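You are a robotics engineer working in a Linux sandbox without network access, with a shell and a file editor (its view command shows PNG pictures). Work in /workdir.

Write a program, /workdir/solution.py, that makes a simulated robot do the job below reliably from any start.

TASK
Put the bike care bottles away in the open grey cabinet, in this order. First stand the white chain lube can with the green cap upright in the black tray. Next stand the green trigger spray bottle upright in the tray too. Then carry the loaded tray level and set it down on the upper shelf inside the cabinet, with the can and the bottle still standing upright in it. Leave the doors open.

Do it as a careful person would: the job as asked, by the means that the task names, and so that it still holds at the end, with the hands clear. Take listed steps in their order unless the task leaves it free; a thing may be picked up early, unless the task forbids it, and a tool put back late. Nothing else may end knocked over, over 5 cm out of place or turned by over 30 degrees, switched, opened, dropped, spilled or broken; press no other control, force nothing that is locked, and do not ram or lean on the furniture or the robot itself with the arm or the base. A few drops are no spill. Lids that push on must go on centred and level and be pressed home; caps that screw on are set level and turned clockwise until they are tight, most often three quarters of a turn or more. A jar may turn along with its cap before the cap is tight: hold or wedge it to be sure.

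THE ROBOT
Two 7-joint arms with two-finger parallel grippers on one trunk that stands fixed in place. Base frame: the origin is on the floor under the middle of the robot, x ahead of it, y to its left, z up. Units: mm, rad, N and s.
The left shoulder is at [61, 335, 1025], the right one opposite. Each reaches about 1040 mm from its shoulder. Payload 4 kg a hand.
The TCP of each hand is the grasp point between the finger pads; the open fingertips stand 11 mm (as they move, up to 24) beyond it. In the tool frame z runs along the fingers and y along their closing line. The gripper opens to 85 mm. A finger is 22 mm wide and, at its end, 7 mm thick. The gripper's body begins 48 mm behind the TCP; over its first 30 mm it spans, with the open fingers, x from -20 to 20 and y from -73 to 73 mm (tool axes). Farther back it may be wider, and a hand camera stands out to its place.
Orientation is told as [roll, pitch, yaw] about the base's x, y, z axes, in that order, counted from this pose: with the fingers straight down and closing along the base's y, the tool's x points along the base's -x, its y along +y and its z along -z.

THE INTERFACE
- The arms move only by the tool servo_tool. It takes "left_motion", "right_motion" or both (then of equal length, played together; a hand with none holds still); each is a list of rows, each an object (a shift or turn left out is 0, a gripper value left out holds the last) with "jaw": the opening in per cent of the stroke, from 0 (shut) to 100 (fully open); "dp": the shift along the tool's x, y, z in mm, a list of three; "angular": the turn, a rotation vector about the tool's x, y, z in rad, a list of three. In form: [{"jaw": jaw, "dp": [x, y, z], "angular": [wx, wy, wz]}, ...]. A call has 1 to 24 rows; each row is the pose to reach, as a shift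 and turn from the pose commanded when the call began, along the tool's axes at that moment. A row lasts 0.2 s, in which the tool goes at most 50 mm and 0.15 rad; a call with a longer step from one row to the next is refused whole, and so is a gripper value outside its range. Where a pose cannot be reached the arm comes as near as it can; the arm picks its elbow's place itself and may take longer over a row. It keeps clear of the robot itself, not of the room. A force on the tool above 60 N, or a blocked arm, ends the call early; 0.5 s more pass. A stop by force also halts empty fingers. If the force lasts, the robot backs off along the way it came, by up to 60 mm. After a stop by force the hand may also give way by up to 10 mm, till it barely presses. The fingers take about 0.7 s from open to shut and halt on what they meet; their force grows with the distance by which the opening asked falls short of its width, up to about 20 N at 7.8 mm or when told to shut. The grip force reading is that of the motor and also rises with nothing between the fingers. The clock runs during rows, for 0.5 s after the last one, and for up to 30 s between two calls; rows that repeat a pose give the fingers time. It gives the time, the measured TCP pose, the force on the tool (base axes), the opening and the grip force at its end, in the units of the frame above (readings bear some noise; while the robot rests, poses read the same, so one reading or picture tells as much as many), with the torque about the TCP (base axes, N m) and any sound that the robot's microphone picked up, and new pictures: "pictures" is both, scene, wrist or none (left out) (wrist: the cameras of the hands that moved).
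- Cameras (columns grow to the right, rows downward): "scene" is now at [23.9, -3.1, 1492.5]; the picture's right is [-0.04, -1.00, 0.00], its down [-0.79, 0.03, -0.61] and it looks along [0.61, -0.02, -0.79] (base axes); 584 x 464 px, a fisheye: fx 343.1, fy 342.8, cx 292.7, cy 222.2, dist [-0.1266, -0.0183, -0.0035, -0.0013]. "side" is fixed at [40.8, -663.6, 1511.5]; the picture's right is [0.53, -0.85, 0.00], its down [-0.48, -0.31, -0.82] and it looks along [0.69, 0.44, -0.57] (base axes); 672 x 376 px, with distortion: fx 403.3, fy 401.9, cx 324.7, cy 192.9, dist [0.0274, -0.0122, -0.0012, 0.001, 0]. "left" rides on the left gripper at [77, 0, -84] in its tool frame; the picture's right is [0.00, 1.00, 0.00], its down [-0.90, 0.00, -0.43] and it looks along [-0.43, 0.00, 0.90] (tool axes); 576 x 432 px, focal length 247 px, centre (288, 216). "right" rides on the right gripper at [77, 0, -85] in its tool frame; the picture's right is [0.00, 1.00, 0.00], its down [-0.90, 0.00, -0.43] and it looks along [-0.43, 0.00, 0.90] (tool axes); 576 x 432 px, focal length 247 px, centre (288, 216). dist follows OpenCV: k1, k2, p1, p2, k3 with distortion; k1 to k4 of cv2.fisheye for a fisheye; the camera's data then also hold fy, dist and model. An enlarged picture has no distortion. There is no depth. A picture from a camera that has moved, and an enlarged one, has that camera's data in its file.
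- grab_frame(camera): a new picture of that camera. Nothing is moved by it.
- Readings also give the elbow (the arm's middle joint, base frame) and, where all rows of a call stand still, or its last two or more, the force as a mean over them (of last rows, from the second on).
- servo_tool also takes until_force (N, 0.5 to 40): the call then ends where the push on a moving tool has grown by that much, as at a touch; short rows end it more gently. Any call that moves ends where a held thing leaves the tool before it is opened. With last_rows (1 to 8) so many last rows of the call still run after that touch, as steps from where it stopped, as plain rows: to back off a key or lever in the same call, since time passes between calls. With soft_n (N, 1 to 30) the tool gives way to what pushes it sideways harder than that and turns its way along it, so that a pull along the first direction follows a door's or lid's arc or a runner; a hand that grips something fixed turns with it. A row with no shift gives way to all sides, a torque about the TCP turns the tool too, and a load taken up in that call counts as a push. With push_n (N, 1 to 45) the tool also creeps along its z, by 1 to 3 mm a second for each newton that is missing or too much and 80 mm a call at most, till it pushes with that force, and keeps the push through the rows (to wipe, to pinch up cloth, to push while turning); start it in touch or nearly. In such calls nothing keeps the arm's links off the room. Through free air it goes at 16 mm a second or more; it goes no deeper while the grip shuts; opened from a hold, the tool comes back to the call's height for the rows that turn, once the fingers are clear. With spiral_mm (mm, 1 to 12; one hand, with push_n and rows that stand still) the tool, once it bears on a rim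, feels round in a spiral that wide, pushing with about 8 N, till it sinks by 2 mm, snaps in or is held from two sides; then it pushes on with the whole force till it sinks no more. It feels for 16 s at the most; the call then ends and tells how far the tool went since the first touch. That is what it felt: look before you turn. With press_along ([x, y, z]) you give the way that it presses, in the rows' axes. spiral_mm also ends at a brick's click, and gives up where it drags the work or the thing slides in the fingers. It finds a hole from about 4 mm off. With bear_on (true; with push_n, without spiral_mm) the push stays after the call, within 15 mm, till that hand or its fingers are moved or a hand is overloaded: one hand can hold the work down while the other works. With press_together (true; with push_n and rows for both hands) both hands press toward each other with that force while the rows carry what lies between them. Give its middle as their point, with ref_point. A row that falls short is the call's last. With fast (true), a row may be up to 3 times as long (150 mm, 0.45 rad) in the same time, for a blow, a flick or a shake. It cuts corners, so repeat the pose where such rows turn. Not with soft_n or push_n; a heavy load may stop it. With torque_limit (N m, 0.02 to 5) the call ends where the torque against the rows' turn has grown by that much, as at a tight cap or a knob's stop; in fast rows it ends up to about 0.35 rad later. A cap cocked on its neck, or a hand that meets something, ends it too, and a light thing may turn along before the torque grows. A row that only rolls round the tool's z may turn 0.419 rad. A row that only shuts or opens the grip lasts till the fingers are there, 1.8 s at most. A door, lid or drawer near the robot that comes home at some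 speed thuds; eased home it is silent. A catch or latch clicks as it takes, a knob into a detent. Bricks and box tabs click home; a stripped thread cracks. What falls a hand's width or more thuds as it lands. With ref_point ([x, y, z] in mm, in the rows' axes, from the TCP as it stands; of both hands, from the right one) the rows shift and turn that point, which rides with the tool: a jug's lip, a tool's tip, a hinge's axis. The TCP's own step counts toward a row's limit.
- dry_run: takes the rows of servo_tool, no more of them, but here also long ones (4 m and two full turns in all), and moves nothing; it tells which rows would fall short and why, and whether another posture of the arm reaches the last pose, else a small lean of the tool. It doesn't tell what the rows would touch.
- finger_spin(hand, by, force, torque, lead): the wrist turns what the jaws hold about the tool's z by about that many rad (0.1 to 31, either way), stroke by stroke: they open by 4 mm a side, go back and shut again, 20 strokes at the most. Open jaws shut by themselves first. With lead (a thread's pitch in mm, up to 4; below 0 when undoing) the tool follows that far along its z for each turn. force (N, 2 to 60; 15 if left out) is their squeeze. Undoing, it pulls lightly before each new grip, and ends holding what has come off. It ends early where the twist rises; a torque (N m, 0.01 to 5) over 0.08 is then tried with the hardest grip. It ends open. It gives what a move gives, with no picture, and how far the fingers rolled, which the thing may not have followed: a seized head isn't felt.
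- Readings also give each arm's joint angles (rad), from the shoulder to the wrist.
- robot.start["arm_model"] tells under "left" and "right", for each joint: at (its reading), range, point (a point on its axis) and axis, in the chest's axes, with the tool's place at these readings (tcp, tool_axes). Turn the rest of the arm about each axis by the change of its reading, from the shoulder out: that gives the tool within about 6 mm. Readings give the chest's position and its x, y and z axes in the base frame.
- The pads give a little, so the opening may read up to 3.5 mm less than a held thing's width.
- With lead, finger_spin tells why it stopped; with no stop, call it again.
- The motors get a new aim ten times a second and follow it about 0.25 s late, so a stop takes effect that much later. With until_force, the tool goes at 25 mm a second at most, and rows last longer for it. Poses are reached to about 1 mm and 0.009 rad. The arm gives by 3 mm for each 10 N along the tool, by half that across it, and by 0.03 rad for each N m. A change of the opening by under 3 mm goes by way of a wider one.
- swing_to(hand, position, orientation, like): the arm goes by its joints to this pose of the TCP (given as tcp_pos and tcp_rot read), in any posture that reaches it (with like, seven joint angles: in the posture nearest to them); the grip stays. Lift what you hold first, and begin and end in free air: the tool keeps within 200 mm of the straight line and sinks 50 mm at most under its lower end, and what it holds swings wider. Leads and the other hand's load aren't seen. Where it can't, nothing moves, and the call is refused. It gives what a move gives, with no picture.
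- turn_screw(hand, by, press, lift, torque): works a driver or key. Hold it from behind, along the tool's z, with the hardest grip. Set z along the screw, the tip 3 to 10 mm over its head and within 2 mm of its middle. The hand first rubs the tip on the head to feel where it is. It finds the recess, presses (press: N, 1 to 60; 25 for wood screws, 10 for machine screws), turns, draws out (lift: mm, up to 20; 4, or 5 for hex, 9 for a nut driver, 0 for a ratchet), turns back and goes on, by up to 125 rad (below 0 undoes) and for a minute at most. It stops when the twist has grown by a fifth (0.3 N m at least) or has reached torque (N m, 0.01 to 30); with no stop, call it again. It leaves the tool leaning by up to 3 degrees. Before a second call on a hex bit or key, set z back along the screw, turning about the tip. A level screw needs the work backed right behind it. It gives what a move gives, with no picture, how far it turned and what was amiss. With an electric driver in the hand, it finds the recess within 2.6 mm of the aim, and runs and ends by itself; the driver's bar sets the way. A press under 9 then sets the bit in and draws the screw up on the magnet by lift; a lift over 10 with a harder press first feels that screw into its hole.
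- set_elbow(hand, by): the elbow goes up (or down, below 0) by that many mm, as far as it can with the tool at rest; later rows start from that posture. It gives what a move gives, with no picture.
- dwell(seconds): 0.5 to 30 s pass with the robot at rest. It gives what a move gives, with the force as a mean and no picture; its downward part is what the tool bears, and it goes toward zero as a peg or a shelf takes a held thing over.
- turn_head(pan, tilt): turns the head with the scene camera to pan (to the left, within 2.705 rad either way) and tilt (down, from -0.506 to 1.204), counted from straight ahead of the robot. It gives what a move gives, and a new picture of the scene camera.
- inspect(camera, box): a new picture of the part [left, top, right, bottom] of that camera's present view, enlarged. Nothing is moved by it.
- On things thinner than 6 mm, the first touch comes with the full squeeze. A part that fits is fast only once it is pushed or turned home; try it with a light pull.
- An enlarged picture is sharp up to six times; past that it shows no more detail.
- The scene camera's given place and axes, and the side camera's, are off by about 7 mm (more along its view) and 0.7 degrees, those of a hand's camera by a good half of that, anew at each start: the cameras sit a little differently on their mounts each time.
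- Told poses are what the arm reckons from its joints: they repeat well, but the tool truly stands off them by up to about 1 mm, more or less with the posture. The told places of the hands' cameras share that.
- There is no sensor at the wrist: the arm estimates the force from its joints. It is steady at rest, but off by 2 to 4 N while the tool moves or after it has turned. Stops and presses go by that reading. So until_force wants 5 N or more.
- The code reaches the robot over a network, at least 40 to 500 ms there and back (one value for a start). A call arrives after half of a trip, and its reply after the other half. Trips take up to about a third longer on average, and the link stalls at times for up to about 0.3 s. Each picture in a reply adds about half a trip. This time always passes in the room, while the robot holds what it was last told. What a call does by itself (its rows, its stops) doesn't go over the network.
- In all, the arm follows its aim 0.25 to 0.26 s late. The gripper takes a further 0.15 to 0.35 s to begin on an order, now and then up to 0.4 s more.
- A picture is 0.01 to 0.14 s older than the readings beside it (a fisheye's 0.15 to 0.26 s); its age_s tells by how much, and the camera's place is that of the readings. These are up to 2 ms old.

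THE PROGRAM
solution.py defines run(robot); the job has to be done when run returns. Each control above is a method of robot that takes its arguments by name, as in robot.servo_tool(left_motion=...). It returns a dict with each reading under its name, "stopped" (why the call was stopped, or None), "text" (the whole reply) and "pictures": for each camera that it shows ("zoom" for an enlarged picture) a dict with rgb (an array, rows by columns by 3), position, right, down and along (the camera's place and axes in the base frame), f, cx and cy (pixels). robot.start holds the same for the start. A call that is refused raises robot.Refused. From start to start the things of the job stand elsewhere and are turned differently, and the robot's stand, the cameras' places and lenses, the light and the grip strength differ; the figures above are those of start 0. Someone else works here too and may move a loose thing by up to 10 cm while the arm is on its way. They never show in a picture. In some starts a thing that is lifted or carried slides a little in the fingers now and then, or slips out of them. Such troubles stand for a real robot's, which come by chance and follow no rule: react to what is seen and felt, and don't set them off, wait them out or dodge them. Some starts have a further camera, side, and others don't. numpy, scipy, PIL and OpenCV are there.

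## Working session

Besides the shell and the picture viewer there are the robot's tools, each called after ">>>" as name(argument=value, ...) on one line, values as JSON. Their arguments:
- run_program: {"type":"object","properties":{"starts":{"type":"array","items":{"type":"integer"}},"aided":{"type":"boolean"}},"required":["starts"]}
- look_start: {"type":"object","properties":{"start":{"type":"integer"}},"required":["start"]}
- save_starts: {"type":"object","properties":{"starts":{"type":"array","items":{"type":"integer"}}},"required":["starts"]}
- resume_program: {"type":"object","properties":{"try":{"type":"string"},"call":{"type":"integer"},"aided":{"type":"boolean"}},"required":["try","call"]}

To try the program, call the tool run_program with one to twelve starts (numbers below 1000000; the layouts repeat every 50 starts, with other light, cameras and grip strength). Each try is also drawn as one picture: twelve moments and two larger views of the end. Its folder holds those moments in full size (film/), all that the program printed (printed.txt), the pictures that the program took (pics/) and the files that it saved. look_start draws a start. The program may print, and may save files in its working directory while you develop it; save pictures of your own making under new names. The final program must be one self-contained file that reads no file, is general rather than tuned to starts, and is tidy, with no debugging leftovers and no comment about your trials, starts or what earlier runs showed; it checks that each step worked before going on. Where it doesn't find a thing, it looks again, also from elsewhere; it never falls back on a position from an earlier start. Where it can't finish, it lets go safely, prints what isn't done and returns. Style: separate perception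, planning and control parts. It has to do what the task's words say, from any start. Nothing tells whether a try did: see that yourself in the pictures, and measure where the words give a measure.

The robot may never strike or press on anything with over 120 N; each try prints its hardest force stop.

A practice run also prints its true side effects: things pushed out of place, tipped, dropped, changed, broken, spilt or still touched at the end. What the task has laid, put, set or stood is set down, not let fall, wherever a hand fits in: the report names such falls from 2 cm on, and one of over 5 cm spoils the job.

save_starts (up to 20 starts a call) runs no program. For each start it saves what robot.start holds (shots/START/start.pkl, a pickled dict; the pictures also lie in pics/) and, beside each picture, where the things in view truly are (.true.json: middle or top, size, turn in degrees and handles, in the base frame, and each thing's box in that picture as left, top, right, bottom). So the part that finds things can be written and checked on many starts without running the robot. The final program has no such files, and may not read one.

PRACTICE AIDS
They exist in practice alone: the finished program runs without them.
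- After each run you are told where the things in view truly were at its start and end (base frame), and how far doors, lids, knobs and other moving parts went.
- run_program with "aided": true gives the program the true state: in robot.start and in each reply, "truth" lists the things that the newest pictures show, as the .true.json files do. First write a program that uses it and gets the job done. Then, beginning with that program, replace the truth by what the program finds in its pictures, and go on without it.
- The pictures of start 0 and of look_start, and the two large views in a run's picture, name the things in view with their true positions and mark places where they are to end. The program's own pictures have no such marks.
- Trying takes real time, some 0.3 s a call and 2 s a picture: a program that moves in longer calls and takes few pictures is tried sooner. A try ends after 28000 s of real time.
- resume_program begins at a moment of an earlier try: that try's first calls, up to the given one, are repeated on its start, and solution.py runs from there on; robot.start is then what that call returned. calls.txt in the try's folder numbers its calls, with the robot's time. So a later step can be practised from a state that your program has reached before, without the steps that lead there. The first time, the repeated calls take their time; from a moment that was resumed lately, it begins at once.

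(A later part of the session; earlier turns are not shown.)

```bash
cd /workdir && cat src/a_head.py && cat src/e_job.py
```

```text
"""Stand the lube can and the spray bottle in the tray, then carry the tray to the upper shelf.

The empty tray is first set lengthwise near the front of the cabinet's top. The can goes into its
far half and the bottle into its near half, and both hands pinch its long walls for the carry.

Parts: shapes, perception, planning, control, job. Units are mm, rad and N; a pose is a 4 x 4
matrix in the base frame, and most geometry works on whole stacks of poses at once.
"""
import contextlib
import itertools
from collections import namedtuple

import cv2
import numpy as np
from scipy.spatial.transform import Rotation

# ======================================================================================
# Geometry and the shapes of things
# ======================================================================================

SIDES = ("left", "right")
DEG = np.pi / 180
STROKE = 85.0
TOOL_DOWN = np.diag([-1.0, 1.0, -1.0])      # the tool's axes at orientation [0, 0, 0]

# Cabinet frame: on the floor under the middle of the top's front edge, x into the cabinet.
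TOP_Z, TOP_THICK, TOP_DEPTH, TOP_HALF = 900.0, 19.0, 450.0, 375.0
SHELF_Z, SHELF_FRONT, SHELF_HALF = 482.0, 32.0, 345.0
DOOR_HINGE, DOOR_WIDTH, DOOR_SPLAY, DOOR_Z = (-8.0, 345.0), 335.0, 15 * DEG, 878.0

# Frames of the loose things: the middle of the foot, z up. The tray's x runs along its long
# side; the bottle's x points the way of its nozzle.
TRAY_HALF, TRAY_HEIGHT, TRAY_FLOOR = (101.0, 86.0), 34.0, 4.0
TRAY_WALL, WALL_SLOPE = (92.0, 77.0), 7.5 * DEG       # where the walls are pinched, and their lean
CAN_RADIUS, CAN_HEIGHT, CAP_Z = 33.0, 176.0, 130.0
BOTTLE_HEIGHT = 225.0
WEIGHT = {"can": 4.0, "bottle": 5.5, "tray": 2.2}
LOAD = ("can", "bottle")                              # what goes into the tray, in this order
FLOOR_HALF, CAN_SEAT = (88.0, 73.0), 47.0           # the tray's floor, and where the can goes on its x axis


class Failure(Exception):
    """The job cannot be taken any further."""


class Setback(Exception):
    """A step went wrong; the job goes on from what is seen next."""


def shift(x=0.0, y=0.0, z=0.0):
    x, y, z = np.broadcast_arrays(x, y, z)
    pose = np.tile(np.eye(4), x.shape + (1, 1))
    pose[..., :3, 3] = np.stack([x, y, z], -1)
    return pose


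def turn(axis, angle):
    """Rotation about the axis 'x', 'y' or 'z'."""
    angle = np.asarray(angle, float)
    i, j = {"x": (1, 2), "y": (2, 0), "z": (0, 1)}[axis]
    pose = np.tile(np.eye(4), angle.shape + (1, 1))
    pose[..., i, i] = pose[..., j, j] = np.cos(angle)
    pose[..., j, i], pose[..., i, j] = np.sin(angle), -np.sin(angle)
    return pose


def placed(x, y, z, yaw=0.0):
    return shift(x, y, z) @ turn("z", yaw)


def from_parts(position, rotation):
    pose = shift(*np.moveaxis(np.asarray(position, float), -1, 0))
    pose[..., :3, :3] = rotation
    return pose


def inverse(pose):
    return np.linalg.inv(pose)


def origin(pose):
    return pose[..., :3, 3]


def yaw_of(pose):
    return np.arctan2(pose[..., 1, 0], pose[..., 0, 0])


def tilt_of(pose):
    return np.arccos(np.clip(pose[..., 2, 2], -1, 1))


def wrapped(angle, period=2 * np.pi):
    return (angle + period / 2) % period - period / 2


def length(vector):
    return np.linalg.norm(vector, axis=-1)


def unit(vector):
    return vector / (length(vector)[..., None] + 1e-12)


def carried(pose, points):
    """Points (P, 3) of the pose's frame, in the outer frame."""
    return np.asarray(points, float) @ np.swapaxes(pose[..., :3, :3], -1, -2) + pose[..., None, :3, 3]


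def rotation_vector(pose):
    rotations = Rotation.from_matrix(pose[..., :3, :3].reshape(-1, 3, 3))
    return rotations.as_rotvec().reshape(pose.shape[:-2] + (3,))


def displacement(move, spin):
    """The pose that is shifted by move and turned by the rotation vector spin."""
    spin = np.asarray(spin, float)
    matrices = Rotation.from_rotvec(spin.reshape(-1, 3)).as_matrix()
    return from_parts(move, matrices.reshape(spin.shape[:-1] + (3, 3)))


def gap(a, b):
    """The distance and the angle between two poses."""
    step = inverse(a) @ b
    return length(origin(step)), length(rotation_vector(step))


def between(a, b, fractions):
    """Poses at these fractions of the straight way from a to b, along a new first axis."""
    step = inverse(a) @ b
    return a @ displacement(np.multiply.outer(fractions, origin(step)),
                            np.multiply.outer(fractions, rotation_vector(step)))


def raised(pose, height):
    return shift(0, 0, height) @ pose


def at_height(pose, height):
    return raised(pose, height - pose[..., 2, 3])


def either_way(pose):
    """A standing thing as it is, and turned end for end."""
    return pose @ turn("z", np.array([0, np.pi]))


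def pointing(azimuth, dip):
    """The tool's fingers toward an azimuth, dip below level, with its camera on top."""
    return turn("z", azimuth) @ turn("y", np.pi / 2 + np.asarray(dip)) @ turn("z", np.pi)


def grid(*axes):
    """Every combination of the values, as one flat array for each axis."""
    return [a.ravel() for a in np.meshgrid(*axes, indexing="ij")]


def best_first(scores, count):
    return np.argsort(-scores, kind="stable")[:count]


def prism(frame, x, y, z, radius=0.0):
    """A box over these ranges of a frame, its upright edges rounded: (pose, half sizes, radius)."""
    ranges = np.array([x, y, z], float)
    return frame @ shift(*ranges.mean(1)), np.abs(ranges[:, 1] - ranges[:, 0]) / 2, radius


def ground_under(pose):
    """The height of the top or of the shelf, whichever a thing is over."""
    return TOP_Z if pose[2, 3] > TOP_Z - 100 else SHELF_Z


def door_frame(sign):
    """A door's hinge in the cabinet frame, x along the door; sign is +1 for the left one."""
    return placed(DOOR_HINGE[0], sign * DOOR_HINGE[1], 0, np.pi - sign * DOOR_SPLAY)


def furniture_prisms(cabinet):
    """The cabinet, the wall behind it and the room that the tool chest beside it takes up."""
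    depth, width = (0, TOP_DEPTH), (-TOP_HALF, TOP_HALF)
    prisms = [prism(cabinet, depth, width, (TOP_Z - TOP_THICK, TOP_Z)),
              prism(cabinet, (SHELF_FRONT, TOP_DEPTH), width, (0, SHELF_Z)),
              prism(cabinet, (TOP_DEPTH + 15, 900), (-2000, 2000), (0, 2500)),
              prism(cabinet, (-50, TOP_DEPTH), (465, 1250), (0, 965)),
              prism(cabinet, (160, 345), (575, 765), (965, 1235))]
    for sign in (1, -1):
        prisms.append(prism(cabinet, depth, (sign * (SHELF_HALF + 5), sign * TOP_HALF), (0, TOP_Z)))
        prisms.append(prism(cabinet @ door_frame(sign), (0, DOOR_WIDTH), (-12, 12), (0, DOOR_Z + 2)))
    return prisms


def thing_prisms(name, pose):
    if name == "tray":
        x, y = TRAY_HALF
        return [prism(pose, (-x, x), (-y, y), (0, TRAY_HEIGHT), 10)]
    if name == "can":
        span = (-CAN_RADIUS, CAN_RADIUS)
        return [prism(pose, span, span, (0, CAN_HEIGHT), CAN_RADIUS)]
    return [prism(pose, (-40, 40), (-26, 26), (0, 105), 24),
            prism(pose, (-29, 29), (-21, 21), (105, 135), 20),
            prism(pose, (-16, 48), (-16, 16), (135, 190), 14),
            prism(pose, (-41, 58), (-12, 12), (181, BOTTLE_HEIGHT))]


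def thing_balls(name):
    """Balls (x, y, z, radius) that fill a thing, in its own frame."""
    if name == "tray":
        x, y = np.array(TRAY_HALF) - 15
        ring = [(u * x, v * y) for u in np.linspace(-1, 1, 7) for v in np.linspace(-1, 1, 6)
                if max(abs(u), abs(v)) == 1]
        return np.array([(u, v, 17, 17) for u, v in ring])
    if name == "can":
        return np.array([(0, 0, z, CAN_RADIUS) for z in (33, 70, 107, 144)])
    return np.array([(x, 0, z, 26) for x in (-14, 14) for z in (26, 55, 82)]
                    + [(0, 0, 120, 23), (0, 0, 160, 17), (41, 0, 170, 12)]
                    + [(x, 0, 208, 17) for x in (-25, 0, 22, 44)], float)


def foot_balls(name):
    balls = thing_balls(name)
    return balls[balls[:, 2] < 40]


def fingertip_reach(opening):
    """How far the fingertips stand beyond the TCP at an opening."""
    return 24 - 57 * (1 - np.sqrt(1 - ((opening / 2 - 5) / 57) ** 2))


def hand_balls(opening):
    """Balls (x, y, z, radius) that fill the gripper and its cameras, in the tool frame."""
    tip, half = fingertip_reach(opening), opening / 2
    knee = np.array([half + 19, tip - 48, 16])
    knuckle = np.array([53 + opening / 12, -68 - opening / 3, 15])
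    finger = [(half + 6, tip - 11, 12), (half + 8, tip - 30, 14), knee, (knee + knuckle) / 2, knuckle]
    balls = [(0, sign * y, z, r) for y, z, r in finger for sign in (1, -1)]
    balls += [(0, 0, -70, 22), (0, 24, -86, 24), (0, -24, -86, 24), (0, 0, -122, 39),
              (84, 0, -103, 20), (55, 0, -115, 12), (-43, 0, -97, 17), (-43, 0, -116, 17)]
    balls += [(60, y, -159, 23) for y in (-28, 0, 28)]
    return np.array(balls, float)


class Arm:
    """Kinematics of one arm. Joint angles come in stacks (..., 7)."""

    def __init__(self, start, side):
        model = start["arm_model"][side]
        chest = from_parts(start["chest position"], np.array(start["chest axes"]).T)
        self.reading = np.array(model["at"])
        self.low, self.high = np.array(model["range"]).T
        self.points = carried(chest, model["point"])
        self.axes = unit(np.array(model["axis"]) @ chest[:3, :3].T)
        tool_axes = Rotation.from_matrix(np.array(model["tool_axes"]).T).as_matrix()
        self.tool = chest @ from_parts(model["tcp"], tool_axes)
        self.twists = np.zeros((7, 4, 4))
        self.twists[:, :3, :3] = np.cross(np.eye(3), self.axes[:, None])
        self.twists[:, :3, 3] = np.cross(self.points, self.axes)
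        self.upright, points, axes = self.forward(np.zeros(7))
        self.roll_signs = np.sign(axes[::2, 2])
        self.shoulder = np.append(points[0, :2], points[1, 2])
        self.upper, self.fore, self.hand = np.diff(np.append(points[1::2, 2], self.upright[2, 3]))

    def forward(self, joints):
        """The tool's pose, and a point on each joint's axis with its direction."""
        change = (np.asarray(joints) - self.reading)[..., None, None]
        frames = np.eye(4) + np.sin(change) * self.twists + (1 - np.cos(change)) * (self.twists @ self.twists)
        for i in range(1, 7):
            frames[..., i, :, :] = frames[..., i - 1, :, :] @ frames[..., i, :, :]
        turns = frames[..., :3, :3]
        points = (turns @ self.points[..., None])[..., 0] + origin(frames)
        return frames[..., 6, :, :] @ self.tool, points, (turns @ self.axes[..., None])[..., 0]

    def track(self, joints, target, rounds):
        """The least change of the joints that meets the target, and whether it does."""
        for remaining in range(rounds, -1, -1):
            tool, points, axes = self.forward(joints)
            spin = np.cross(tool[..., :3, :3], target[..., :3, :3], axis=-2).sum(-1) / 2
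            error = np.concatenate([(origin(target) - origin(tool)) / 300, spin], -1)
            if not remaining:
                return joints, length(error) < 0.005
            columns = np.concatenate([np.cross(axes, origin(tool)[..., None, :] - points) / 300, axes], -1)
            gram = np.swapaxes(columns, -1, -2) @ columns + 1e-3 * np.eye(6)
            step = (columns @ np.linalg.solve(gram, error[..., None]))[..., 0]
            joints = np.clip(joints + np.clip(step, -0.4, 0.4), self.low, self.high)

    def wrist_reach(self, tool):
        """The vector from the shoulder to the wrist."""
        return origin(tool) - self.hand * tool[..., :3, 2] - self.shoulder

    def postures(self, targets, swivels=np.arange(-100, 101, 20) * DEG):
        """Postures for a stack of targets: the index of each one's target, and its joints."""
        reach = length(self.wrist_reach(targets))
        within = np.flatnonzero((reach > 200) & (reach < self.upper + self.fore - 3))
        index, swivel, flip = grid(within, swivels, [1, -1])
        wrist, reach = self.wrist_reach(targets)[index], reach[index, None]
        line = wrist / reach
        across = unit(np.cross(line, [0, 0, 1]))
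        out = np.cos(swivel)[:, None] * np.cross(across, line) + np.sin(swivel)[:, None] * across
        along = (self.upper ** 2 - self.fore ** 2 + reach ** 2) / (2 * reach)
        elbow = along * line + np.sqrt(self.upper ** 2 - along ** 2) * out
        upper, fore = unit(elbow), unit(wrist - elbow)
        bend_axis = unit(np.cross(upper, fore))
        shoulder_turn = np.stack([np.cross(bend_axis, upper), bend_axis, upper], -1)
        fore_turn = np.stack([np.cross(bend_axis, fore), bend_axis, fore], -1)
        wrist_turn = np.swapaxes(fore_turn, 1, 2) @ targets[index, :3, :3] @ self.upright[:3, :3].T
        joints = np.column_stack([*self.roll_pitch_roll(shoulder_turn, 1), np.arccos((upper * fore).sum(1)),
                                  *self.roll_pitch_roll(wrist_turn, flip)])
        joints[:, ::2] *= self.roll_signs
        keep = self.slack(joints) > 0
        joints, met = self.track(joints[keep], targets[index[keep]], 4)
        return index[keep][met], joints[met]

    @staticmethod
    def roll_pitch_roll(matrix, sign):
        """Angles about z, y and z that make up the rotation, the middle one with this sign."""
        return (np.arctan2(sign * matrix[:, 1, 2], sign * matrix[:, 0, 2]),
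                sign * np.arccos(np.clip(matrix[:, 2, 2], -1, 1)),
                np.arctan2(sign * matrix[:, 2, 1], -sign * matrix[:, 2, 0]))

    def slack(self, joints):
        """How far the posture is from the nearest joint limit, or from a stretched elbow."""
        room = np.minimum(joints - self.low, self.high - joints).min(-1)
        return np.minimum(room, joints[..., 3] - 0.22)

    def shoulder_torque(self, joints, load):
        """The torque (N m) with which the shoulder holds up the arm and a load in the hand."""
        tool, points, axes = self.forward(joints)
        weights = ((19.4, points[..., 3, :]), (19.9, points[..., 5, :]), (10.4 + load, origin(tool)))
        moment = sum(weight * (place - self.shoulder) for weight, place in weights)
        return np.abs(np.cross(moment, axes[..., 1, :])[..., 2]) / 1000

    def balls(self, joints, opening):
        """Centres and radii of balls that fill the arm, from the upper arm out to the hand."""
        tool, points, _ = self.forward(joints)
        weights = np.zeros((len(LINK_BALLS), 7))
        for row, (joint, fraction, _) in zip(weights, LINK_BALLS):
            row[joint], row[min(joint + 2, 6)] = 1 - fraction, fraction
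        hand = hand_balls(opening)
        return (np.concatenate([weights @ points, carried(tool, hand[:, :3])], -2),
                np.concatenate([[radius for _, _, radius in LINK_BALLS], hand[:, 3]]))


def distinctness(joints):
    """1 where shoulder and wrist are both well bent, falling to 0 where two of their axes line up."""
    return np.minimum(np.abs(joints[..., [1, 5]]) / [0.2, 0.35], 1.0).min(-1)


# Balls along the links: the joint that a link starts at, the fraction of its length, the radius.
< truncated lines 348-399 >
...) and self.over_tray(name)

    def seated(self, name):
        """Whether it also leaves room there for the other thing and for the hands."""
        local = inverse(self.things["tray"]) @ self.things[name]
        x, y, _ = origin(local)
        if name == "can":
            return self.in_tray(name) and x > CAN_SEAT - 9 and abs(y) < 20
        return self.in_tray(name) and x < -20 and abs(y) < 7.5 and abs(wrapped(yaw_of(local), np.pi)) < 20 * DEG

    def tray_in_place(self):
        if self.place is None:
            return False
        step = inverse(self.place) @ self.things["tray"]
        return length(origin(step)) < 14 and abs(wrapped(yaw_of(step), np.pi)) < 6 * DEG

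    def shelved(self):
        if "tray" not in self.things:
            return False
        local = inverse(self.things["cabinet"]) @ self.things["tray"]
        x, y, z = origin(local)
        return x - tray_extent(yaw_of(local)) > SHELF_FRONT - 16 and abs(y) < SHELF_HALF and abs(z - SHELF_Z) < 15

    def undone(self):
        steps = [(self.in_tray("can"), "the can is not seen standing in the tray"),
                 (self.in_tray("bottle"), "the bottle is not seen standing in the tray"),
                 (self.shelved() and self.there("tray"), "the tray is not seen on the shelf")]
        return [words for done, words in steps if not done]

    # ---- the steps

    def do(self):
        self.sight.find_cabinet()
        self.sight.look()
        for _ in range(MAX_STEPS):
            self.picks = []
            try:
                self.survey()
                self.next_step()
            except Setback as setback:
                print(f"Setback: {setback}.")
                self.failed.append(self.picks)
                if self.held:
                    self.let_go()
                self.sight.look()
            if "tray" in self.things and ground_under(self.things["tray"]) == SHELF_Z:
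                return self.withdraw()
        raise Failure("too many steps went wrong")

    def next_step(self):
        loaded = [name for name in LOAD if self.in_tray(name)]
        if loaded and self.place is None:
            return self.set_aside(loaded[-1])
        if not loaded and not self.tray_in_place():
            self.place = self.planner().loading_place()
            if self.place is None:
                raise Failure("there is no place at which the tray can be loaded")
            if not self.tray_in_place():
                return self.move("tray", lambda: either_way(self.place))
        for name in LOAD:
            if not self.seated(name):
                return self.move(name, lambda: self.planner().seats(name))
        self.carry_tray()

    def give_up_place(self, reason):
        """Have the tray emptied and loaded somewhere else."""
        self.place = None
        raise Setback(reason)

    def survey(self):
        """Take the hands out of the way and find every thing, from other places if need be."""
        for attempt in range(3):
            for side in SIDES:
                self.park(side, elsewhere=attempt > 0)
            self.sight.look()
            unseen = [name for name in WEIGHT if not self.sight.sees(name)]
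            if not unseen:
                if abs(yaw_of(inverse(self.things["cabinet"]) @ self.things["tray"])) > np.pi / 2:
                    self.things["tray"] = self.things["tray"] @ turn("z", np.pi)
                return self.sight.find_clutter()
            self.parked.clear()
        raise Failure(f"the {' and the '.join(unseen)} cannot be found standing on the cabinet")

    def park(self, side, elsewhere):
        if side in self.parked:
            return
        self.step_back(side)
        self.set_opening(side, STROKE)
        way = self.planner().way_to_lookout(side, elsewhere)
        if way is None:
            raise Setback(f"the {side} hand has no clear way back")
        self.driver.swing(side, way)
        self.parked.add(side)

    def step_back(self, side):
        clear = self.planner().retreat(side)
        if clear is not None and gap(self.driver.pose(side), clear)[0] > 10:
            self.driver.glide({side: [clear]}, STEADY)

    def set_opening(self, side, opening):
        if abs(self.driver.opening(side) - opening) > 1.5:
            self.driver.set_jaws({side: opening})

    def travel(self, pick, opening):
        """Swing a hand to its pick's standoff, watching the things on the way."""
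        side, before = pick.side, {name: self.things[name] for name in WEIGHT}
        self.picks.append(pick)
        self.parked.discard(side)
        self.set_opening(side, opening)
        way = self.planner().transit(side, pick.joints)
        if way is None:
            raise Setback(f"the {side} hand has no clear way there")
        for leg in self.planner().legs(side, way):
            self.driver.swing(side, leg)
            self.watch(before)

    def watch(self, before):
        """Look again, and break off if one of these things has left the pose that it had."""
        self.sight.look()
        for name in self.moved(before):
            raise Setback(f"the {name} is no longer where it was")

    def moved(self, before):
        return [name for name, pose in before.items() if shifted(pose, self.things[name]) or not self.there(name)]

    # ---- holding things

    def grip(self, name, sides):
        self.ajar = {side: self.driver.opening(side) for side in sides}
        self.driver.set_jaws(dict.fromkeys(sides, 0.0))
        if not self.gripping(name, sides):
            self.open_hands()
            raise Setback(f"the fingers missed the {name}")
        self.held = name
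        self.riders = [other for other in LOAD if name == "tray" and self.over_tray(other)]
        self.holds = {side: inverse(self.things[name]) @ self.driver.pose(side) for side in sides}

    def open_hands(self):
        self.driver.set_jaws(self.ajar)
        self.held, self.holds = None, {}

    def gripping(self, name, sides):
        """Whether the fingers are as far apart as in a good grip."""
        narrowest, widest = HELD_WIDTH[name]
        return all(narrowest < self.driver.opening(side) < widest for side in sides)

    def laden(self):
        """The holding hands that still have something between their fingers."""
        return [side for side in self.holds if self.driver.opening(side) > EMPTY_WIDTH]

    def aloft(self):
        """The things that move with the hands."""
        return [self.held, *self.riders]

    def stands(self):
        """Whether the held thing is upright on the top, on the shelf or on the tray's floor."""
        pose = self.things[self.held]
        height = pose[2, 3] - self.sight.resting(self.held, pose)[2, 3]
        return height < 7 and tilt_of(pose) < 8 * DEG and self.planner().firm_under(self.held, pose)

    def convey(self, poses, pace, until_force=None, sides=None):
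        """Take the held thing through these poses. Tells whether a touch stopped it."""
        holds = {side: self.holds[side] for side in sides or self.holds}
        try:
            return self.driver.glide({side: poses @ hold for side, hold in holds.items()}, pace, until_force)
        finally:
            seeming = [self.driver.pose(side) @ inverse(hold) for side, hold in holds.items()]
            step = between(seeming[0], seeming[-1], 0.5) @ inverse(self.things[self.held])
            self.things.update({name: step @ self.things[name] for name in self.aloft()})

    def check_hold(self):
        """See how the held thing sits in the fingers now. Returns how far it has slid down since the last check."""
        expected = {name: self.things[name] for name in self.aloft()}
        self.sight.look(self.aloft())
        if not any(map(self.there, self.aloft())):
            self.things.update(expected)
            raise Setback(f"the {self.held} is not seen in the hand")
        self.holds = {side: inverse(self.things[self.held]) @ self.driver.pose(side) for side in self.holds}
        return expected[self.held][2, 3] - self.things[self.held][2, 3]

    def touch_down(self):
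        """Lower the hands that still hold the thing till it bears. Tells whether they may be opened."""
        pose, sides = self.things[self.held], self.laden()
        lowest = at_height(pose, min(pose[2, 3], ground_under(pose)) - 14)
        force = LOADED_TOUCH_FORCE if self.riders else TOUCH_FORCE
        return not sides or self.convey(lowest[None], CREEP, force, sides)

    def take(self, name, picks, standoff, lift):
        """Close in on a thing, grip it and lift it a little, once more if it slides in the fingers."""
        sides, tools = [pick.side for pick in picks], {pick.side: self.things[name] @ pick.grip for pick in picks}
        self.driver.glide({side: backed(tool, standoff * np.array([1, 0.5])) for side, tool in tools.items()}, GENTLE)
        self.watch({name: self.things[name]})
        for _ in range(MAX_TRIES):
            self.driver.glide({pick.side: [from_parts(origin(self.things[name] @ pick.grip), tools[pick.side][:3, :3])]
                               for pick in picks}, GENTLE)
            self.watch({name: self.things[name]})
            self.grip(name, sides)
            self.convey(raised(self.things[name], lift)[None], GENTLE)
            if self.check_hold() < (5 if name == "tray" else 9) and self.gripping(name, sides):
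                return
            print(f"The {name} slid in the fingers; gripping it again.")
            self.let_go()
            self.sight.look()
        raise Setback(f"the {name} keeps sliding in the fingers")

    def release(self, standoff):
        sides = list(self.holds)
        self.open_hands()
        self.driver.glide({side: [backed(self.driver.pose(side), standoff)] for side in sides}, GENTLE)

    def let_go(self):
        """Stand whatever is still in the fingers on the nearest free spot, and open the hands."""
        for _ in range(MAX_TRIES):
            with contextlib.suppress(Setback):
                self.check_hold()
            if self.stands() or not self.laden():
                return self.open_hands()
            with contextlib.suppress(Setback):
                if not self.riders:
                    self.convey(self.planner().spot_nearby(self.held)[None], GENTLE)
                if self.planner().firm_under(self.held, self.things[self.held]):
                    self.touch_down()
        raise Failure(f"the {self.held} cannot be set down")

    # ---- one thing in one hand

    def move(self, name, goals):
        """Stand a thing at one of the poses that goals() gives, or else on a spot from which that can be done."""
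        plan = self.planner().transfer(name, goals())
        if plan:
            self.pick_and_place(name, plan[0], goals)
        else:
            self.set_aside(name, goals())

    def set_aside(self, name, goals=None):
        plan = self.planner().stopover(name, goals)
        if not plan:
            self.give_up_place(f"no grip is found by which to move the {name}")
        self.pick_and_place(name, plan[0], lambda: plan[1].poses[-1:])

    def pick_and_place(self, name, pick, goals):
        grips = GRIPS[name]
        self.travel(pick, grips.opening)
        self.take(name, [pick], grips.standoff, LIFT[name])
        for _ in range(MAX_TRIES):
            if self.bring(name, pick.side, goals()):
                self.touch_down()
                self.check_hold()
                if self.stands():
                    return self.release(grips.standoff)
        raise Setback(f"the {name} does not come to stand")

    def bring(self, name, side, goals):
        """Take the held thing toward a goal, checking the hold on the way. Tells whether it is above one."""
        route = self.planner().onward(side, name, self.holds[side], goals)
        if not route:
            raise Setback(f"there is no way on with the {name}")
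        distance, spin = gap(self.things[name], route.poses[-2])
        if distance < 2.5 and spin < 2.5 * DEG:
            return True
        before = {other: self.things[other] for other in WEIGHT if other != name}
        for stretch in self.planner().stretches(name, route.poses[1:-1]):
            self.convey(stretch, GENTLE)
            self.check_hold()
            if origin(self.holds[side])[2] > HIGHEST_HOLD[name] or not self.gripping(name, [side]):
                if length((origin(self.things[name]) - origin(route.poses[-1]))[:2]) < 8:
                    return True
                raise Setback(f"the {name} is slipping out of the fingers")
            if self.moved(before):
                break
        return False

    # ---- the loaded tray

    def carry_tray(self):
        carry = next(filter(None, map(self.planner().carry, CARRIERS)), None)
        if not carry:
            self.give_up_place("no way is found for the tray")
        for pick in carry.picks:
            self.travel(pick, TRAY_OPENING)
        way = sampled(carry.route.poses[1:-1], 15.0)
        for _ in range(MAX_TRIES):
            self.take("tray", carry.picks, CARRY_STANDOFF, CARRY_LIFT)
            self.bear(way)
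            if not self.touch_down():
                raise Setback("the tray does not come to bear")
            self.release(CARRY_STANDOFF)
            self.sight.look()
            if self.shelved():
                return
            if ground_under(self.things["tray"]) == TOP_Z or not all(map(self.in_tray, LOAD)):
                break
        raise Setback("the tray had to be set down on the way")

    def bear(self, way):
        """Take the tray along the rest of its way, levelling it anew after each stretch.

        If that goes wrong, it is brought to where there is firm ground under it.
        """
        def reached():
            return gap(self.things["tray"], way)[0].argmin()

        try:
            rest = way[min(reached() + 2, len(way) - 1):]
            *stretches, last = np.array_split(rest, len(rest) // 22 + 1)
            for stretch in stretches:
                self.convey(stretch, STEADY)
                self.check_hold()
            self.convey(last, STEADY)
        except Setback as setback:
            print(f"The carry is broken off: {setback}.")
            firm, here = np.flatnonzero(self.planner().firm_under("tray", way)), reached()
            if here not in firm:
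                ahead = not self.gripping("tray", self.holds) and firm[np.abs(firm - here).argmin()] > here
                self.convey(way[here:] if ahead else way[here::-1], STEADY)

    def withdraw(self):
        """Take both hands away from the tray, and see that all stands as it should."""
        for side in SIDES:
            self.step_back(side)
        self.sight.look()


def run(robot):
    job = Job(robot)
    try:
        job.do()
    except (Failure, Setback) as reason:
        print(f"Stopping: {reason}.")
    undone = job.undone()
    print(f"Not done: {'; '.join(undone)}." if undone else "The loaded tray stands on the upper shelf.")
```

```bash
cd /workdir && sed -n 340,352p src/a_head.py && sed -n 1,50p src/e_job.py && cat src/d_control.py
```

```text
def distinctness(joints):
    """1 where shoulder and wrist are both well bent, falling to 0 where two of their axes line up."""
    return np.minimum(np.abs(joints[..., [1, 5]]) / [0.2, 0.35], 1.0).min(-1)


# Balls along the links: the joint that a link starts at, the fraction of its length, the radius.
LINK_BALLS = ([(1, f, 50) for f in (0.2, 0.35, 0.5, 0.65, 0.8)] + [(1, 0.92, 58), (3, 0.0, 60)]
              + [(3, f, r) for f, r in ((0.17, 54), (0.34, 46), (0.5, 42), (0.66, 42), (0.83, 48))]
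              + [(5, f, r) for f, r in ((0.0, 52), (0.22, 46), (0.45, 41), (0.68, 40), (0.9, 40))])
UPPER_ARM_BALLS, FINGER_BALLS = 7, 10

# ======================================================================================
# The job
# ======================================================================================

MAX_STEPS, MAX_TRIES = 24, 6
TOUCH_FORCE, LOADED_TOUCH_FORCE = 6.0, 12.0
EMPTY_WIDTH = 1.2
HELD_WIDTH = {"can": (58, 71), "bottle": (42, 76), "tray": (EMPTY_WIDTH, 15)}
HIGHEST_HOLD = {"can": 112.0, "bottle": 91.0, "tray": 43.0}     # the TCP's height on a thing that has slid


def shifted(before, after):
    distance, spin = gap(before, after)
    return distance > 14 or spin > 12 * DEG


class Job:
    """Looks, takes the next step that is due, and looks again, until all is done."""

    def __init__(self, robot):
        self.driver = Driver(robot)
        self.sight = Sight(self.driver)
        self.things = self.sight.things
        self.place = None               # where the tray is to be loaded
        self.parked = set()
        self.held, self.holds = None, {}        # the thing in hand, and each holding tool's pose in its frame
        self.riders = []                # what stands on it
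        self.ajar = {}                  # the openings that the hands had before they gripped it
        self.picks, self.failed = [], []

    def planner(self):
        return Planner(self.driver.arms, {side: self.driver.joints(side) for side in SIDES},
                       {side: self.driver.opening(side) for side in SIDES},
                       dict(self.things), self.sight.clutter, self.failed)

    # ---- how things stand

    def there(self, *names):
        return all(name in self.things and not self.sight.misses(name) for name in names)

    def over_tray(self, name):
        local = inverse(self.things["tray"]) @ self.things[name]
        return tilt_of(local) < 9 * DEG and (np.abs(origin(local) - [0, 0, TRAY_FLOOR]) < [66, 54, 12]).all()

    def in_tray(self, name):
        """Whether a thing is seen to stand upright on the tray's floor."""
        return self.there(name, "tray") and self.over_tray(name)

    def seated(self, name):
        """Whether it also leaves room there for the other thing and for the hands."""
# ======================================================================================
# Control
# ======================================================================================

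STEADY, GENTLE, CREEP = 24.0, 12.0, 2.5     # mm in one row of the servo
TURN_PER_MM, MAX_ROWS = 0.0035, 24


def eased(count):
    """Fractions of a move for this many rows, which begin and end slowly."""
    row = np.arange(count)
    speed = np.minimum(np.minimum(row + 1, count - row) / 3, 1)
    return np.cumsum(speed) / speed.sum()


class Driver:
    """Moves the robot and keeps its latest readings."""

    def __init__(self, robot):
        self.robot = robot
        self.readings = dict(robot.start)
        self.arms = {side: Arm(robot.start, side) for side in SIDES}
        self.aims = {side: self.pose(side) for side in SIDES}       # the commanded poses, from which rows count

    def call(self, control, **arguments):
        reply = getattr(self.robot, control)(**arguments)
        self.readings.update(reply)
        return reply

    def pose(self, side):
        rotation = Rotation.from_euler("xyz", self.readings[f"{side}_tcp_rot"]).as_matrix()
        return from_parts(self.readings[f"{side}_tcp_pos"], rotation @ TOOL_DOWN)

    def joints(self, side):
        return np.array(self.readings[f"{side}_joint angles"])

    def opening(self, side):
        return float(np.clip(self.readings[f"{side}_grip_width"], 0, STROKE))

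    def set_jaws(self, openings):
        """Open or shut the hands; an opening of 0 grips with the full force."""
        self.call("servo_tool", **{f"{side}_motion": [{"jaw": min(100 * opening / STROKE, 100.0)}]
                                   for side, opening in openings.items()})
        for side, opening in openings.items():
            if opening:                                     # a free hand stands where it is commanded to
                self.aims[side] = self.pose(side)

    def servo(self, aims, until_force):
        """Play rows that command these poses. Returns why they were stopped, if they were."""
        arguments = {"until_force": until_force} if until_force else {}
        for side, poses in aims.items():
            steps = inverse(self.aims[side]) @ poses
            arguments[f"{side}_motion"] = [{"dp": move.tolist(), "angular": spin.tolist()}
                                           for move, spin in zip(origin(steps), rotation_vector(steps))]
        stopped = self.call("servo_tool", **arguments)["stopped"]
        missed = max(gap(self.pose(side), poses[-1])[0] for side, poses in aims.items())
        if missed > 18 and not stopped:
            stopped = f"it fell {missed:.0f} mm short"
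        for side, poses in aims.items():
            self.aims[side] = self.pose(side) if stopped else poses[-1]
        return stopped

    def glide(self, paths, pace, until_force=None):
        """Servo the hands together through their tool poses. Tells whether a touch stopped them."""
        gives = {side: inverse(self.pose(side)) @ self.aims[side] for side in paths}
        poses = np.stack([np.array([self.pose(side), *path]) @ gives[side] for side, path in paths.items()], 1)
        distance, spin = gap(poses[:-1], poses[1:])
        marks = np.append(0, np.cumsum(np.maximum(distance, spin / TURN_PER_MM).max(1) / pace + 1e-6))
        calls = int(np.ceil(marks[-1] / (MAX_ROWS - 2)))
        share = marks[-1] / calls
        for done in range(calls):
            places = np.interp((done + eased(int(np.ceil(share)) + 2)) * share, marks, np.arange(len(marks)))
            pieces = np.minimum(places.astype(int), len(marks) - 2)
            stops = np.stack([between(poses[i], poses[i + 1], place - i) for i, place in zip(pieces, places)], 1)
            stopped = self.servo(dict(zip(paths, stops)), until_force)
            if stopped and until_force:
                return True
            if stopped:
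                raise Setback(f"a move ended early ({stopped})")
        return False

    def swing(self, side, postures):
        """Go by the joints through these postures, in pieces along which the tool stays near a line."""
        arm = self.arms[side]
        pending = list(postures)
        while pending:
            start, goal = self.joints(side), pending[0]
            tools = arm.forward(np.linspace(start, goal, 12))[0]
            bow = origin(tools) - np.linspace(origin(tools[0]), origin(tools[-1]), 12)
            if length(bow).max() < 70 and bow[:, 2].min() > -20 and self.swing_once(side, tools[-1], goal):
                pending.pop(0)
            elif length(goal - start) > 0.3 and len(pending) < 12:
                halts = start + np.array([0.5, 0.4, 0.6, 0.3, 0.7])[:, None] * (goal - start)
                pending.insert(0, halts[distinctness(halts).argmax()])
            else:
                raise Setback("the arm finds no way to swing")

    def swing_once(self, side, tool, joints):
        orientation = Rotation.from_matrix(tool[:3, :3] @ TOOL_DOWN).as_euler("xyz")
        try:
            reply = self.call("swing_to", hand=side, position=origin(tool).tolist(),
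                              orientation=orientation.tolist(), like=joints.tolist())
        except self.robot.Refused:
            return False
        self.aims[side] = self.pose(side) if reply["stopped"] else tool
        if reply["stopped"] or length(self.joints(side) - joints) > 0.5:
            raise Setback(f"a swing went astray ({reply['stopped']})")
        return True
```

```bash
cd /workdir && sed -n 1,300p src/c_plan.py
```

```text
# ======================================================================================
# Planning
# ======================================================================================
# Every candidate motion gets a comfort: 1 where all clearances and joint limits have the room
# that is wished for, 0 where one of them has none.

LINK_ROOM, HAND_ROOM, JOINT_ROOM = 36.0, 16.0, 0.22
SHOULDER_LIMIT, TORQUE_ROOM = 34.0, 4.0                     # N m
GOOD, DECENT, FAIR, BARE = 0.85, 0.62, 0.35, 0.15
TRAY_OPENING, WALL_THICK, CARRY_STANDOFF = 26.0, 8.0, 65.0
CARRY_SPLAY = 5.5 * DEG         # the hands lean outward beyond the walls, to stay clear of the load
CARRY_LIFT, ENTRY_LIFT = 18.0, 36.0        # how high the tray goes over the ground, and over the shelf's edge
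# The way down the cabinet's front: the x of the tray's far rim, and the height of its foot.
DESCENT = ((-22.0, TOP_Z + CARRY_LIFT + 6), (-22.0, 825.0), (-4.0, 785.0), (-4.0, 625.0))
CARRIERS = (SIDES, ("right",), ("left",))       # the hands that carry the loaded tray: both, wherever both fit
SHELF_PRISM = 1
EASY_POSTURE = np.array([-0.5, 0.5, -0.4, 1.6, 0.0, 0.0, 0.6])      # of either arm: elbow up and out, camera on top
HEAD, GAZE = np.array([24.0, 0.0, 1492.0]), np.array([-0.2, 0.0, 0.98])     # GAZE: past the fingers, in the tool frame

Grips = namedtuple("Grips", "tools costs opening width standoff")   # tools: in the thing's frame
Pick = namedtuple("Pick", "side joints grip")                       # joints: at the standoff
Route = namedtuple("Route", "poses comfort")                        # poses of the carried thing
Carry = namedtuple("Carry", "picks route")


def can_grips():
    """Round the can's body, below its cap."""
    azimuth, dip = grid(np.arange(0, 360, 15) * DEG, np.array([15, 26]) * DEG)
    tools = turn("z", azimuth) @ shift(-4, 0, 96) @ pointing(0, dip)
    return Grips(tools, 0 * dip, STROKE, 66.0, 95.0)


def bottle_grips():
    """On the bottle's broad sides, from either end or up to well off its long axis."""
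    end, offset, dip = grid([0, np.pi], np.arange(-45, 46, 7.5) * DEG, np.array([10, 16, 23]) * DEG)
    tools = turn("z", end + offset) @ shift(-3, 0, 78) @ pointing(0, dip)
    body = hand_balls(60.0)[FINGER_BALLS:]
    room = prism_distance(carried(tools, body[:, :3]), thing_prisms("bottle", np.eye(4))[2:]) - body[:, 3]
    clear = room.min(-1) > 12                               # of the trigger and the nozzle
    return Grips(tools[clear], 0.6 * np.abs(offset[clear]), STROKE, 58.0, 105.0)


def wall_grips(wall, lean, splay=0.0, flip=0.0, along=0.0):
    """Pinching a wall of the tray; wall counts quarter turns from the one at +y."""
    distance = np.where(np.asarray(wall) % 2, TRAY_WALL[0], TRAY_WALL[1])
    return (turn("z", wall * np.pi / 2) @ shift(along, distance, 24) @ turn("x", -WALL_SLOPE)
            @ turn("y", -lean) @ turn("x", -splay) @ pointing(0, np.pi / 2) @ turn("z", flip) @ shift(0, 0, -11))


def rim_grips():
    """One hand on any wall of the empty tray."""
    wall, lean, flip = grid(range(4), np.arange(-50, 51, 12.5) * DEG, [0, np.pi])
    return Grips(wall_grips(wall, lean, flip=flip), 0.05 * (wall % 2), 34.0, WALL_THICK, 75.0)


def carry_grips(sides, balance):
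    """For each carrying hand: on its long wall, or alone on either, at the load's centre of mass, leaning toward -x."""
    lean = np.arange(16, 49, 4) * DEG
    tools = {"left": wall_grips(0, lean, CARRY_SPLAY, 0.0, balance),
             "right": wall_grips(2, -lean, CARRY_SPLAY, np.pi, -balance)}
    if len(sides) == 1:
        tools, lean = {sides[0]: np.concatenate(list(tools.values()))}, np.tile(lean, 2)
    return {side: Grips(tools[side], 0.1 * np.abs(lean - 26 * DEG), TRAY_OPENING, WALL_THICK, CARRY_STANDOFF)
            for side in sides}


def tray_extent(yaw):
    """How far the turned tray reaches along x."""
    return TRAY_HALF[0] * np.abs(np.cos(yaw)) + TRAY_HALF[1] * np.abs(np.sin(yaw))


def edge_distance(points):
    """How far beyond the edge of the top each point of the cabinet's frame lies; below 0 over the top."""
    return (np.abs(points[..., :2] - [TOP_DEPTH / 2, 0]) - [TOP_DEPTH / 2, TOP_HALF]).max(-1)


def backed(tool, distance):
    return tool @ shift(0, 0, -distance)


def sampled(poses, step=30.0, angle=0.1):
    """Closely spaced poses along the straight ways through a list of poses or stacks of them."""
    poses = np.broadcast_arrays(*poses)
    pieces = [poses[0][None]]
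    for a, b in zip(poses, poses[1:]):
        distance, spin = gap(a, b)
        count = int(np.ceil(max(distance.max() / step, spin.max() / angle, 1)))
        pieces.append(between(a, b, np.arange(1, count + 1) / count))
    return np.concatenate(pieces)


def prism_distance(points, prisms):
    """The distance of each point (..., 3) from the nearest prism."""
    flat = points.reshape(-1, 3).T.astype(np.float32)
    nearest = np.full(flat.shape[1], np.inf, np.float32)
    for pose, half, radius in prisms:
        local = inverse(pose).astype(np.float32)
        over = np.abs(local[:3, :3] @ flat + local[:3, 3:]) - np.float32(half - [radius, radius, 0])[:, None]
        x, y, z = np.maximum(over, 0) ** 2
        nearest = np.minimum(nearest, np.maximum(np.sqrt(x + y) - np.float32(radius), 0) ** 2 + z)
    return np.sqrt(nearest).reshape(points.shape[:-1])


def ball_distance(points, centres, radii):
    """The distance of each point (..., P, 3) from the nearest of the balls (..., B, 3)."""
    nearest = np.full(points.shape[:-1], np.inf)
    for i, radius in enumerate(radii):
        offset = points - centres[..., i, None, :]
        nearest = np.minimum(nearest, np.sqrt(np.einsum("...i,...i", offset, offset)) - radius)
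    return nearest


GRIPS = {"can": can_grips(), "bottle": bottle_grips(), "tray": rim_grips()}
# Things are kept low, in case they slip: how high over the top each is moved, and how high it crosses the rim.
LIFT, RIM_LIFT = {"can": 20.0, "bottle": 20.0, "tray": 14.0}, 48.0
RIM_BERTH = 60.0
STRETCH, RIM_STRETCH = 170.0, 25.0         # how far a held thing goes between two looks


class Planner:
    """Finds motions for one state of the robot and the room. It moves nothing."""

    def __init__(self, arms, joints, openings, things, clutter, failed):
        self.arms, self.joints, self.openings = arms, joints, openings
        self.failed, self.seed = failed, len(failed)            # for each setback, the picks that led to it
        self.things, self.clutter = things, clutter
        self.cabinet = things["cabinet"]
        base = np.eye(4)
        self.fixed = furniture_prisms(self.cabinet) + list(clutter) + [
            prism(base, (-95, 171), (-465, 465), (712, 741)),           # the robot's plate,
            prism(base, (-110, 110), (-110, 110), (0, 712), 110),       # its column,
            prism(base, (-85, -25), (-30, 30), (741, 1400), 30),        # its neck
            prism(base, (-140, 75), (-110, 110), (1400, 1580), 90)]     # and its head
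        self.posts = {side: prism(shift(*arm.shoulder[:2]), (-52, 52), (-52, 52), (741, 1075), 52)
                      for side, arm in arms.items()}

    def imagining(self, **things):
        """A planner for the same robot with some things standing elsewhere."""
        return Planner(self.arms, self.joints, self.openings, {**self.things, **things}, self.clutter, self.failed)

    # ---- judging postures and paths

    def loose_prisms(self, without=()):
        """The room that the loose things take up; one that is not found yet may be anywhere on the top."""
        if any(name not in self.things for name in WEIGHT):
            return [prism(self.cabinet, (0, TOP_DEPTH), (-TOP_HALF, TOP_HALF), (TOP_Z, TOP_Z + BOTTLE_HEIGHT))]
        return [p for name in WEIGHT if name not in without for p in thing_prisms(name, self.things[name])]

    def comfort(self, side, joints, opening, without=(), shared=False, berth=0.0):
        """Comfort of each posture.

        without names the things that are in hand. shared means that the other arm bears half their weight
        and is checked elsewhere. berth is extra room to keep from the loose things.
        """
        arm, other = self.arms[side], SIDES[side == "left"]
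        centres, radii = arm.balls(joints, opening)
        room = np.minimum(prism_distance(centres, self.fixed + [self.posts[other]]),
                          prism_distance(centres, self.loose_prisms(without)) - berth)
        outer = centres[..., UPPER_ARM_BALLS + 4:, :]
        room[..., UPPER_ARM_BALLS + 4:] = np.minimum(room[..., UPPER_ARM_BALLS + 4:], np.minimum(
            prism_distance(outer, [self.posts[side]]), ball_distance(outer, centres[..., :4:2, :], radii[:4:2])))
        if not shared:
            far_centres, far_radii = self.arms[other].balls(self.joints[other], self.openings[other])
            room = np.minimum(room, ball_distance(centres, far_centres[::2], far_radii[::2] + 12))
        wished = np.where(np.arange(len(radii)) < len(LINK_BALLS) - 2, LINK_ROOM, HAND_ROOM)
        ratios = (room - radii) / wished
        ratios[..., len(LINK_BALLS):len(LINK_BALLS) + 2] += 0.6         # fingertips work close to things
        load = sum(WEIGHT[name] for name in without) / (2 if shared else 1)
        strength = (SHOULDER_LIMIT - arm.shoulder_torque(joints, load)) / TORQUE_ROOM
        return np.minimum(np.minimum(ratios.min(-1), arm.slack(joints) / JOINT_ROOM), np.minimum(strength, 1.0))

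    def reach_comfort(self, side, tools):
        """A quick upper bound on the comfort at tool poses, from where the wrist has to be."""
        arm = self.arms[side]
        wrist = arm.wrist_reach(tools)
        reach = length(wrist)
        forearm = np.stack([wrist, wrist - 55 * unit(wrist)]) + arm.shoulder
        room = np.minimum(*prism_distance(forearm, self.fixed)) - 48
        return np.minimum(np.minimum((reach - 243) / 65, (731 - reach) / 18), np.minimum(room / LINK_ROOM, 1.0))

    def load_comfort(self, name, poses, prisms):
        balls = thing_balls(name)
        room = prism_distance(carried(poses, balls[:, :3]), prisms) - balls[:, 3]
        return np.minimum(room.min(-1) / HAND_ROOM, 1.0)

    def trace(self, side, joints, tools):
        """The postures that servoing through the tool poses (T, N) leads to, and which ones get through."""
        path, through = [], np.ones(len(joints), bool)
        for tool in tools:
            following, met = self.arms[side].track(joints, tool, 2)
            through &= met & (np.abs(following - joints).max(-1) < 0.4)
            path.append(joints := following)
        return np.array(path), through

    def follow(self, side, joints, tools, opening, without=(), shared=False):
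        """The joint paths along tool poses (T, N), and the least comfort on each."""
        path, through = self.trace(side, joints, tools)
        comfort = np.full(len(joints), -1.0)
        if through.any():
            comfort[through] = self.comfort(side, path[:, through], opening, without, shared).min(0)
        return path, comfort

    def effort(self, side, joints):
        """A cost for postures far from the present and the easy one, near a failed one, or hard to swing to."""
        far = np.abs(joints - self.joints[side]) + np.abs(joints - EASY_POSTURE)
        tried = sum(np.exp(-length(joints - pick.joints)) for picks in self.failed for pick in picks if pick.side == side)
        return 0.012 * far.sum(-1) + 0.4 * tried + 0.2 * (1 - distinctness(joints))

    # ---- moving an empty hand

    def transit(self, side, goal):
        """Postures to swing through on the way to a goal posture, or None."""
        arm, start, rng = self.arms[side], self.joints[side], np.random.default_rng(self.seed)
        ends = np.array([start, goal])
        for berth, count in ((45, 0), (45, 120), (20, 160), (0, 200), (0, 400)):
            scatter = rng.uniform(0.1, 0.7, (count, 1)) * rng.normal(size=(count, 7))
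            stops = np.clip(start + rng.beta(0.6, 0.6, (count, 1)) * (goal - start) + scatter, arm.low + 0.3, arm.high - 0.3)
            stops = np.vstack([ends, stops[distinctness(stops) > 0.8]])
            firsts = np.flatnonzero(self.clear_swings(side, start, stops, ends, berth))
            lasts = np.flatnonzero(self.clear_swings(side, stops, goal, ends, berth))
            first, last = grid(firsts, lasts)
            ways = np.stack([stops[0 * first], stops[first], stops[last], stops[0 * last + 1]], 1)
            strides = length(np.diff(ways, axis=1))
            costs = (strides + 0.3 * (strides > 0)).sum(1)
            tried = best_first(-costs - 1.5 * rng.random(len(costs)) * (strides[:, 1] > 0), 200)
            clear = tried[self.clear_swings(side, ways[tried, 1], ways[tried, 2], ends, berth)]
            if len(clear):
                best = clear[costs[clear].argmin()]
                return list(ways[best, 1:][strides[best] > 0]) or [goal]
        return None

    def clear_swings(self, side, starts, goals, ends, berth):
        """Which swings have room all the way; near the transit's ends, no more is asked than there is."""
        starts, goals = np.broadcast_arrays(starts, goals)
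        at_ends = self.comfort(side, ends, self.openings[side], berth=berth)
        clear = np.ones(len(starts), bool)
        for steps in (4, 11, 47):
            if clear.any():
                path = np.linspace(starts[clear], goals[clear], steps)
                needed = np.minimum((at_ends - 0.1 + (1.5 + berth / 10) * length(path[..., None, :] - ends)).min(-1), 0.98)
                clear[clear] = (self.comfort(side, path, self.openings[side], berth=berth) >= needed).all(0)
        return clear

    def legs(self, side, way):
        """A transit cut into legs that get shorter toward its end, to look again after each."""
        corners = np.array([self.joints[side], *way])
        marks = np.linspace(0, len(way), 40 * len(way) + 1)
        path = np.array([np.interp(marks, np.arange(len(corners)), column) for column in corners.T]).T
        steps = length(np.diff(origin(self.arms[side].forward(path)[0]), axis=0))
        left = np.append(np.cumsum(steps[::-1])[::-1], 0)
        cuts = np.unique([1 + (np.abs(left - rest) - 200 * distinctness(path))[1:].argmin()
                          for rest in (230, 110) if left[0] > rest + 70])
        kept = np.union1d(np.flatnonzero(marks % 1 == 0)[1:], cuts).astype(int)
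        return [list(leg) for leg in np.split(path[kept], np.searchsorted(kept, cuts) + 1) if len(leg)]

    def retreat(self, side):
        """The tool pose to which a straight move takes the hand farthest from everything, or None."""
        arm, joints, opening = self.arms[side], self.joints[side], self.openings[side]
        tool = arm.forward(joints)[0]
        back, up, aside, out = grid([0, 60, 120, 180], [0, 50, 100], [-50, 0, 50], [0, 100])
        ends = self.cabinet @ shift(-back, aside, up) @ inverse(self.cabinet) @ backed(tool, out)
        path, through = self.trace(side, np.tile(joints, (len(ends), 1)), sampled([tool, ends], 20.0))
        comfort = self.comfort(side, path, opening)
        safe = through & (comfort.min(0) >= np.minimum(comfort[0] - 0.05, FAIR))
        score = (self.comfort(side, path[-1], opening, berth=60.0) + 1.5 * np.minimum(comfort.min(0), GOOD)
                 - (back + up + np.abs(aside) + out) / 2000)
        return ends[np.where(safe, score, -np.inf).argmax()] if safe.any() else None

    def way_to_lookout(self, side, elsewhere=False):
        """The transit to a posture that leaves the head a free view while the hand's camera sees the top, or None."""
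        arm, outward = self.arms[side], 1 if side == "left" else -1
        joints = EASY_POSTURE + np.random.default_rng(self.seed).normal(0, 0.65, (12000, 7))
        joints = joints[arm.slack(joints) > 0.3]
        tools = arm.forward(joints)[0]
        view = origin(self.cabinet @ shift(200, 60 * outward, TOP_Z + 50)) - origin(tools)
        aim = np.arccos(np.clip((unit(view) * (tools[:, :3, :3] @ GAZE)).sum(1), -1, 1))
        aside = outward * origin(inverse(self.cabinet) @ tools)[:, 1]
        score = (-np.maximum(aim - 0.25, 0) - np.abs(length(view) - 560) / 1000 - np.maximum(400 - aside, 0) / 400
                 + 0.3 * tools[:, 2, 0] - 2 * self.effort(side, joints))
        if elsewhere:
            score -= gap(arm.forward(self.joints[side])[0], tools)[0] < 150
        keep = best_first(score, 300)
        joints, comfort = joints[keep], self.comfort(side, joints[keep], STROKE, berth=80.0)
        sights = carried(self.cabinet, origin(shift(*grid([0, 400], np.linspace(-340, 340, 5), [TOP_Z, TOP_Z + 200]))))
        centres, radii = arm.balls(joints, STROKE)
        hiding = np.array([blocked(HEAD, sights, np.column_stack([balls, radii + 25]), ()).mean() for balls in centres])
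        ranked = best_first(score[keep] + comfort - 3 * hiding, 4)
        return next(filter(None, (self.transit(side, joints[i]) for i in ranked if comfort[i] > FAIR)), None)

    # ---- picking a thing up and putting it down

    def approaches(self, side, name, grips, without=(), shared=False):
        """All ways into the grips: (grip's index, joints at the standoff, joints in the grip, comfort)."""
        tools = self.things[name] @ grips.tools
        usable = np.flatnonzero(self.reach_comfort(side, tools) > FAIR)
        index, ready = self.arms[side].postures(backed(tools[usable], grips.standoff))
        comfort = self.comfort(side, ready, grips.opening, without, shared)
        index, ready, comfort = usable[index][comfort > FAIR], ready[comfort > FAIR], comfort[comfort > FAIR]
        if not len(index):
            return index, ready, ready, comfort
```

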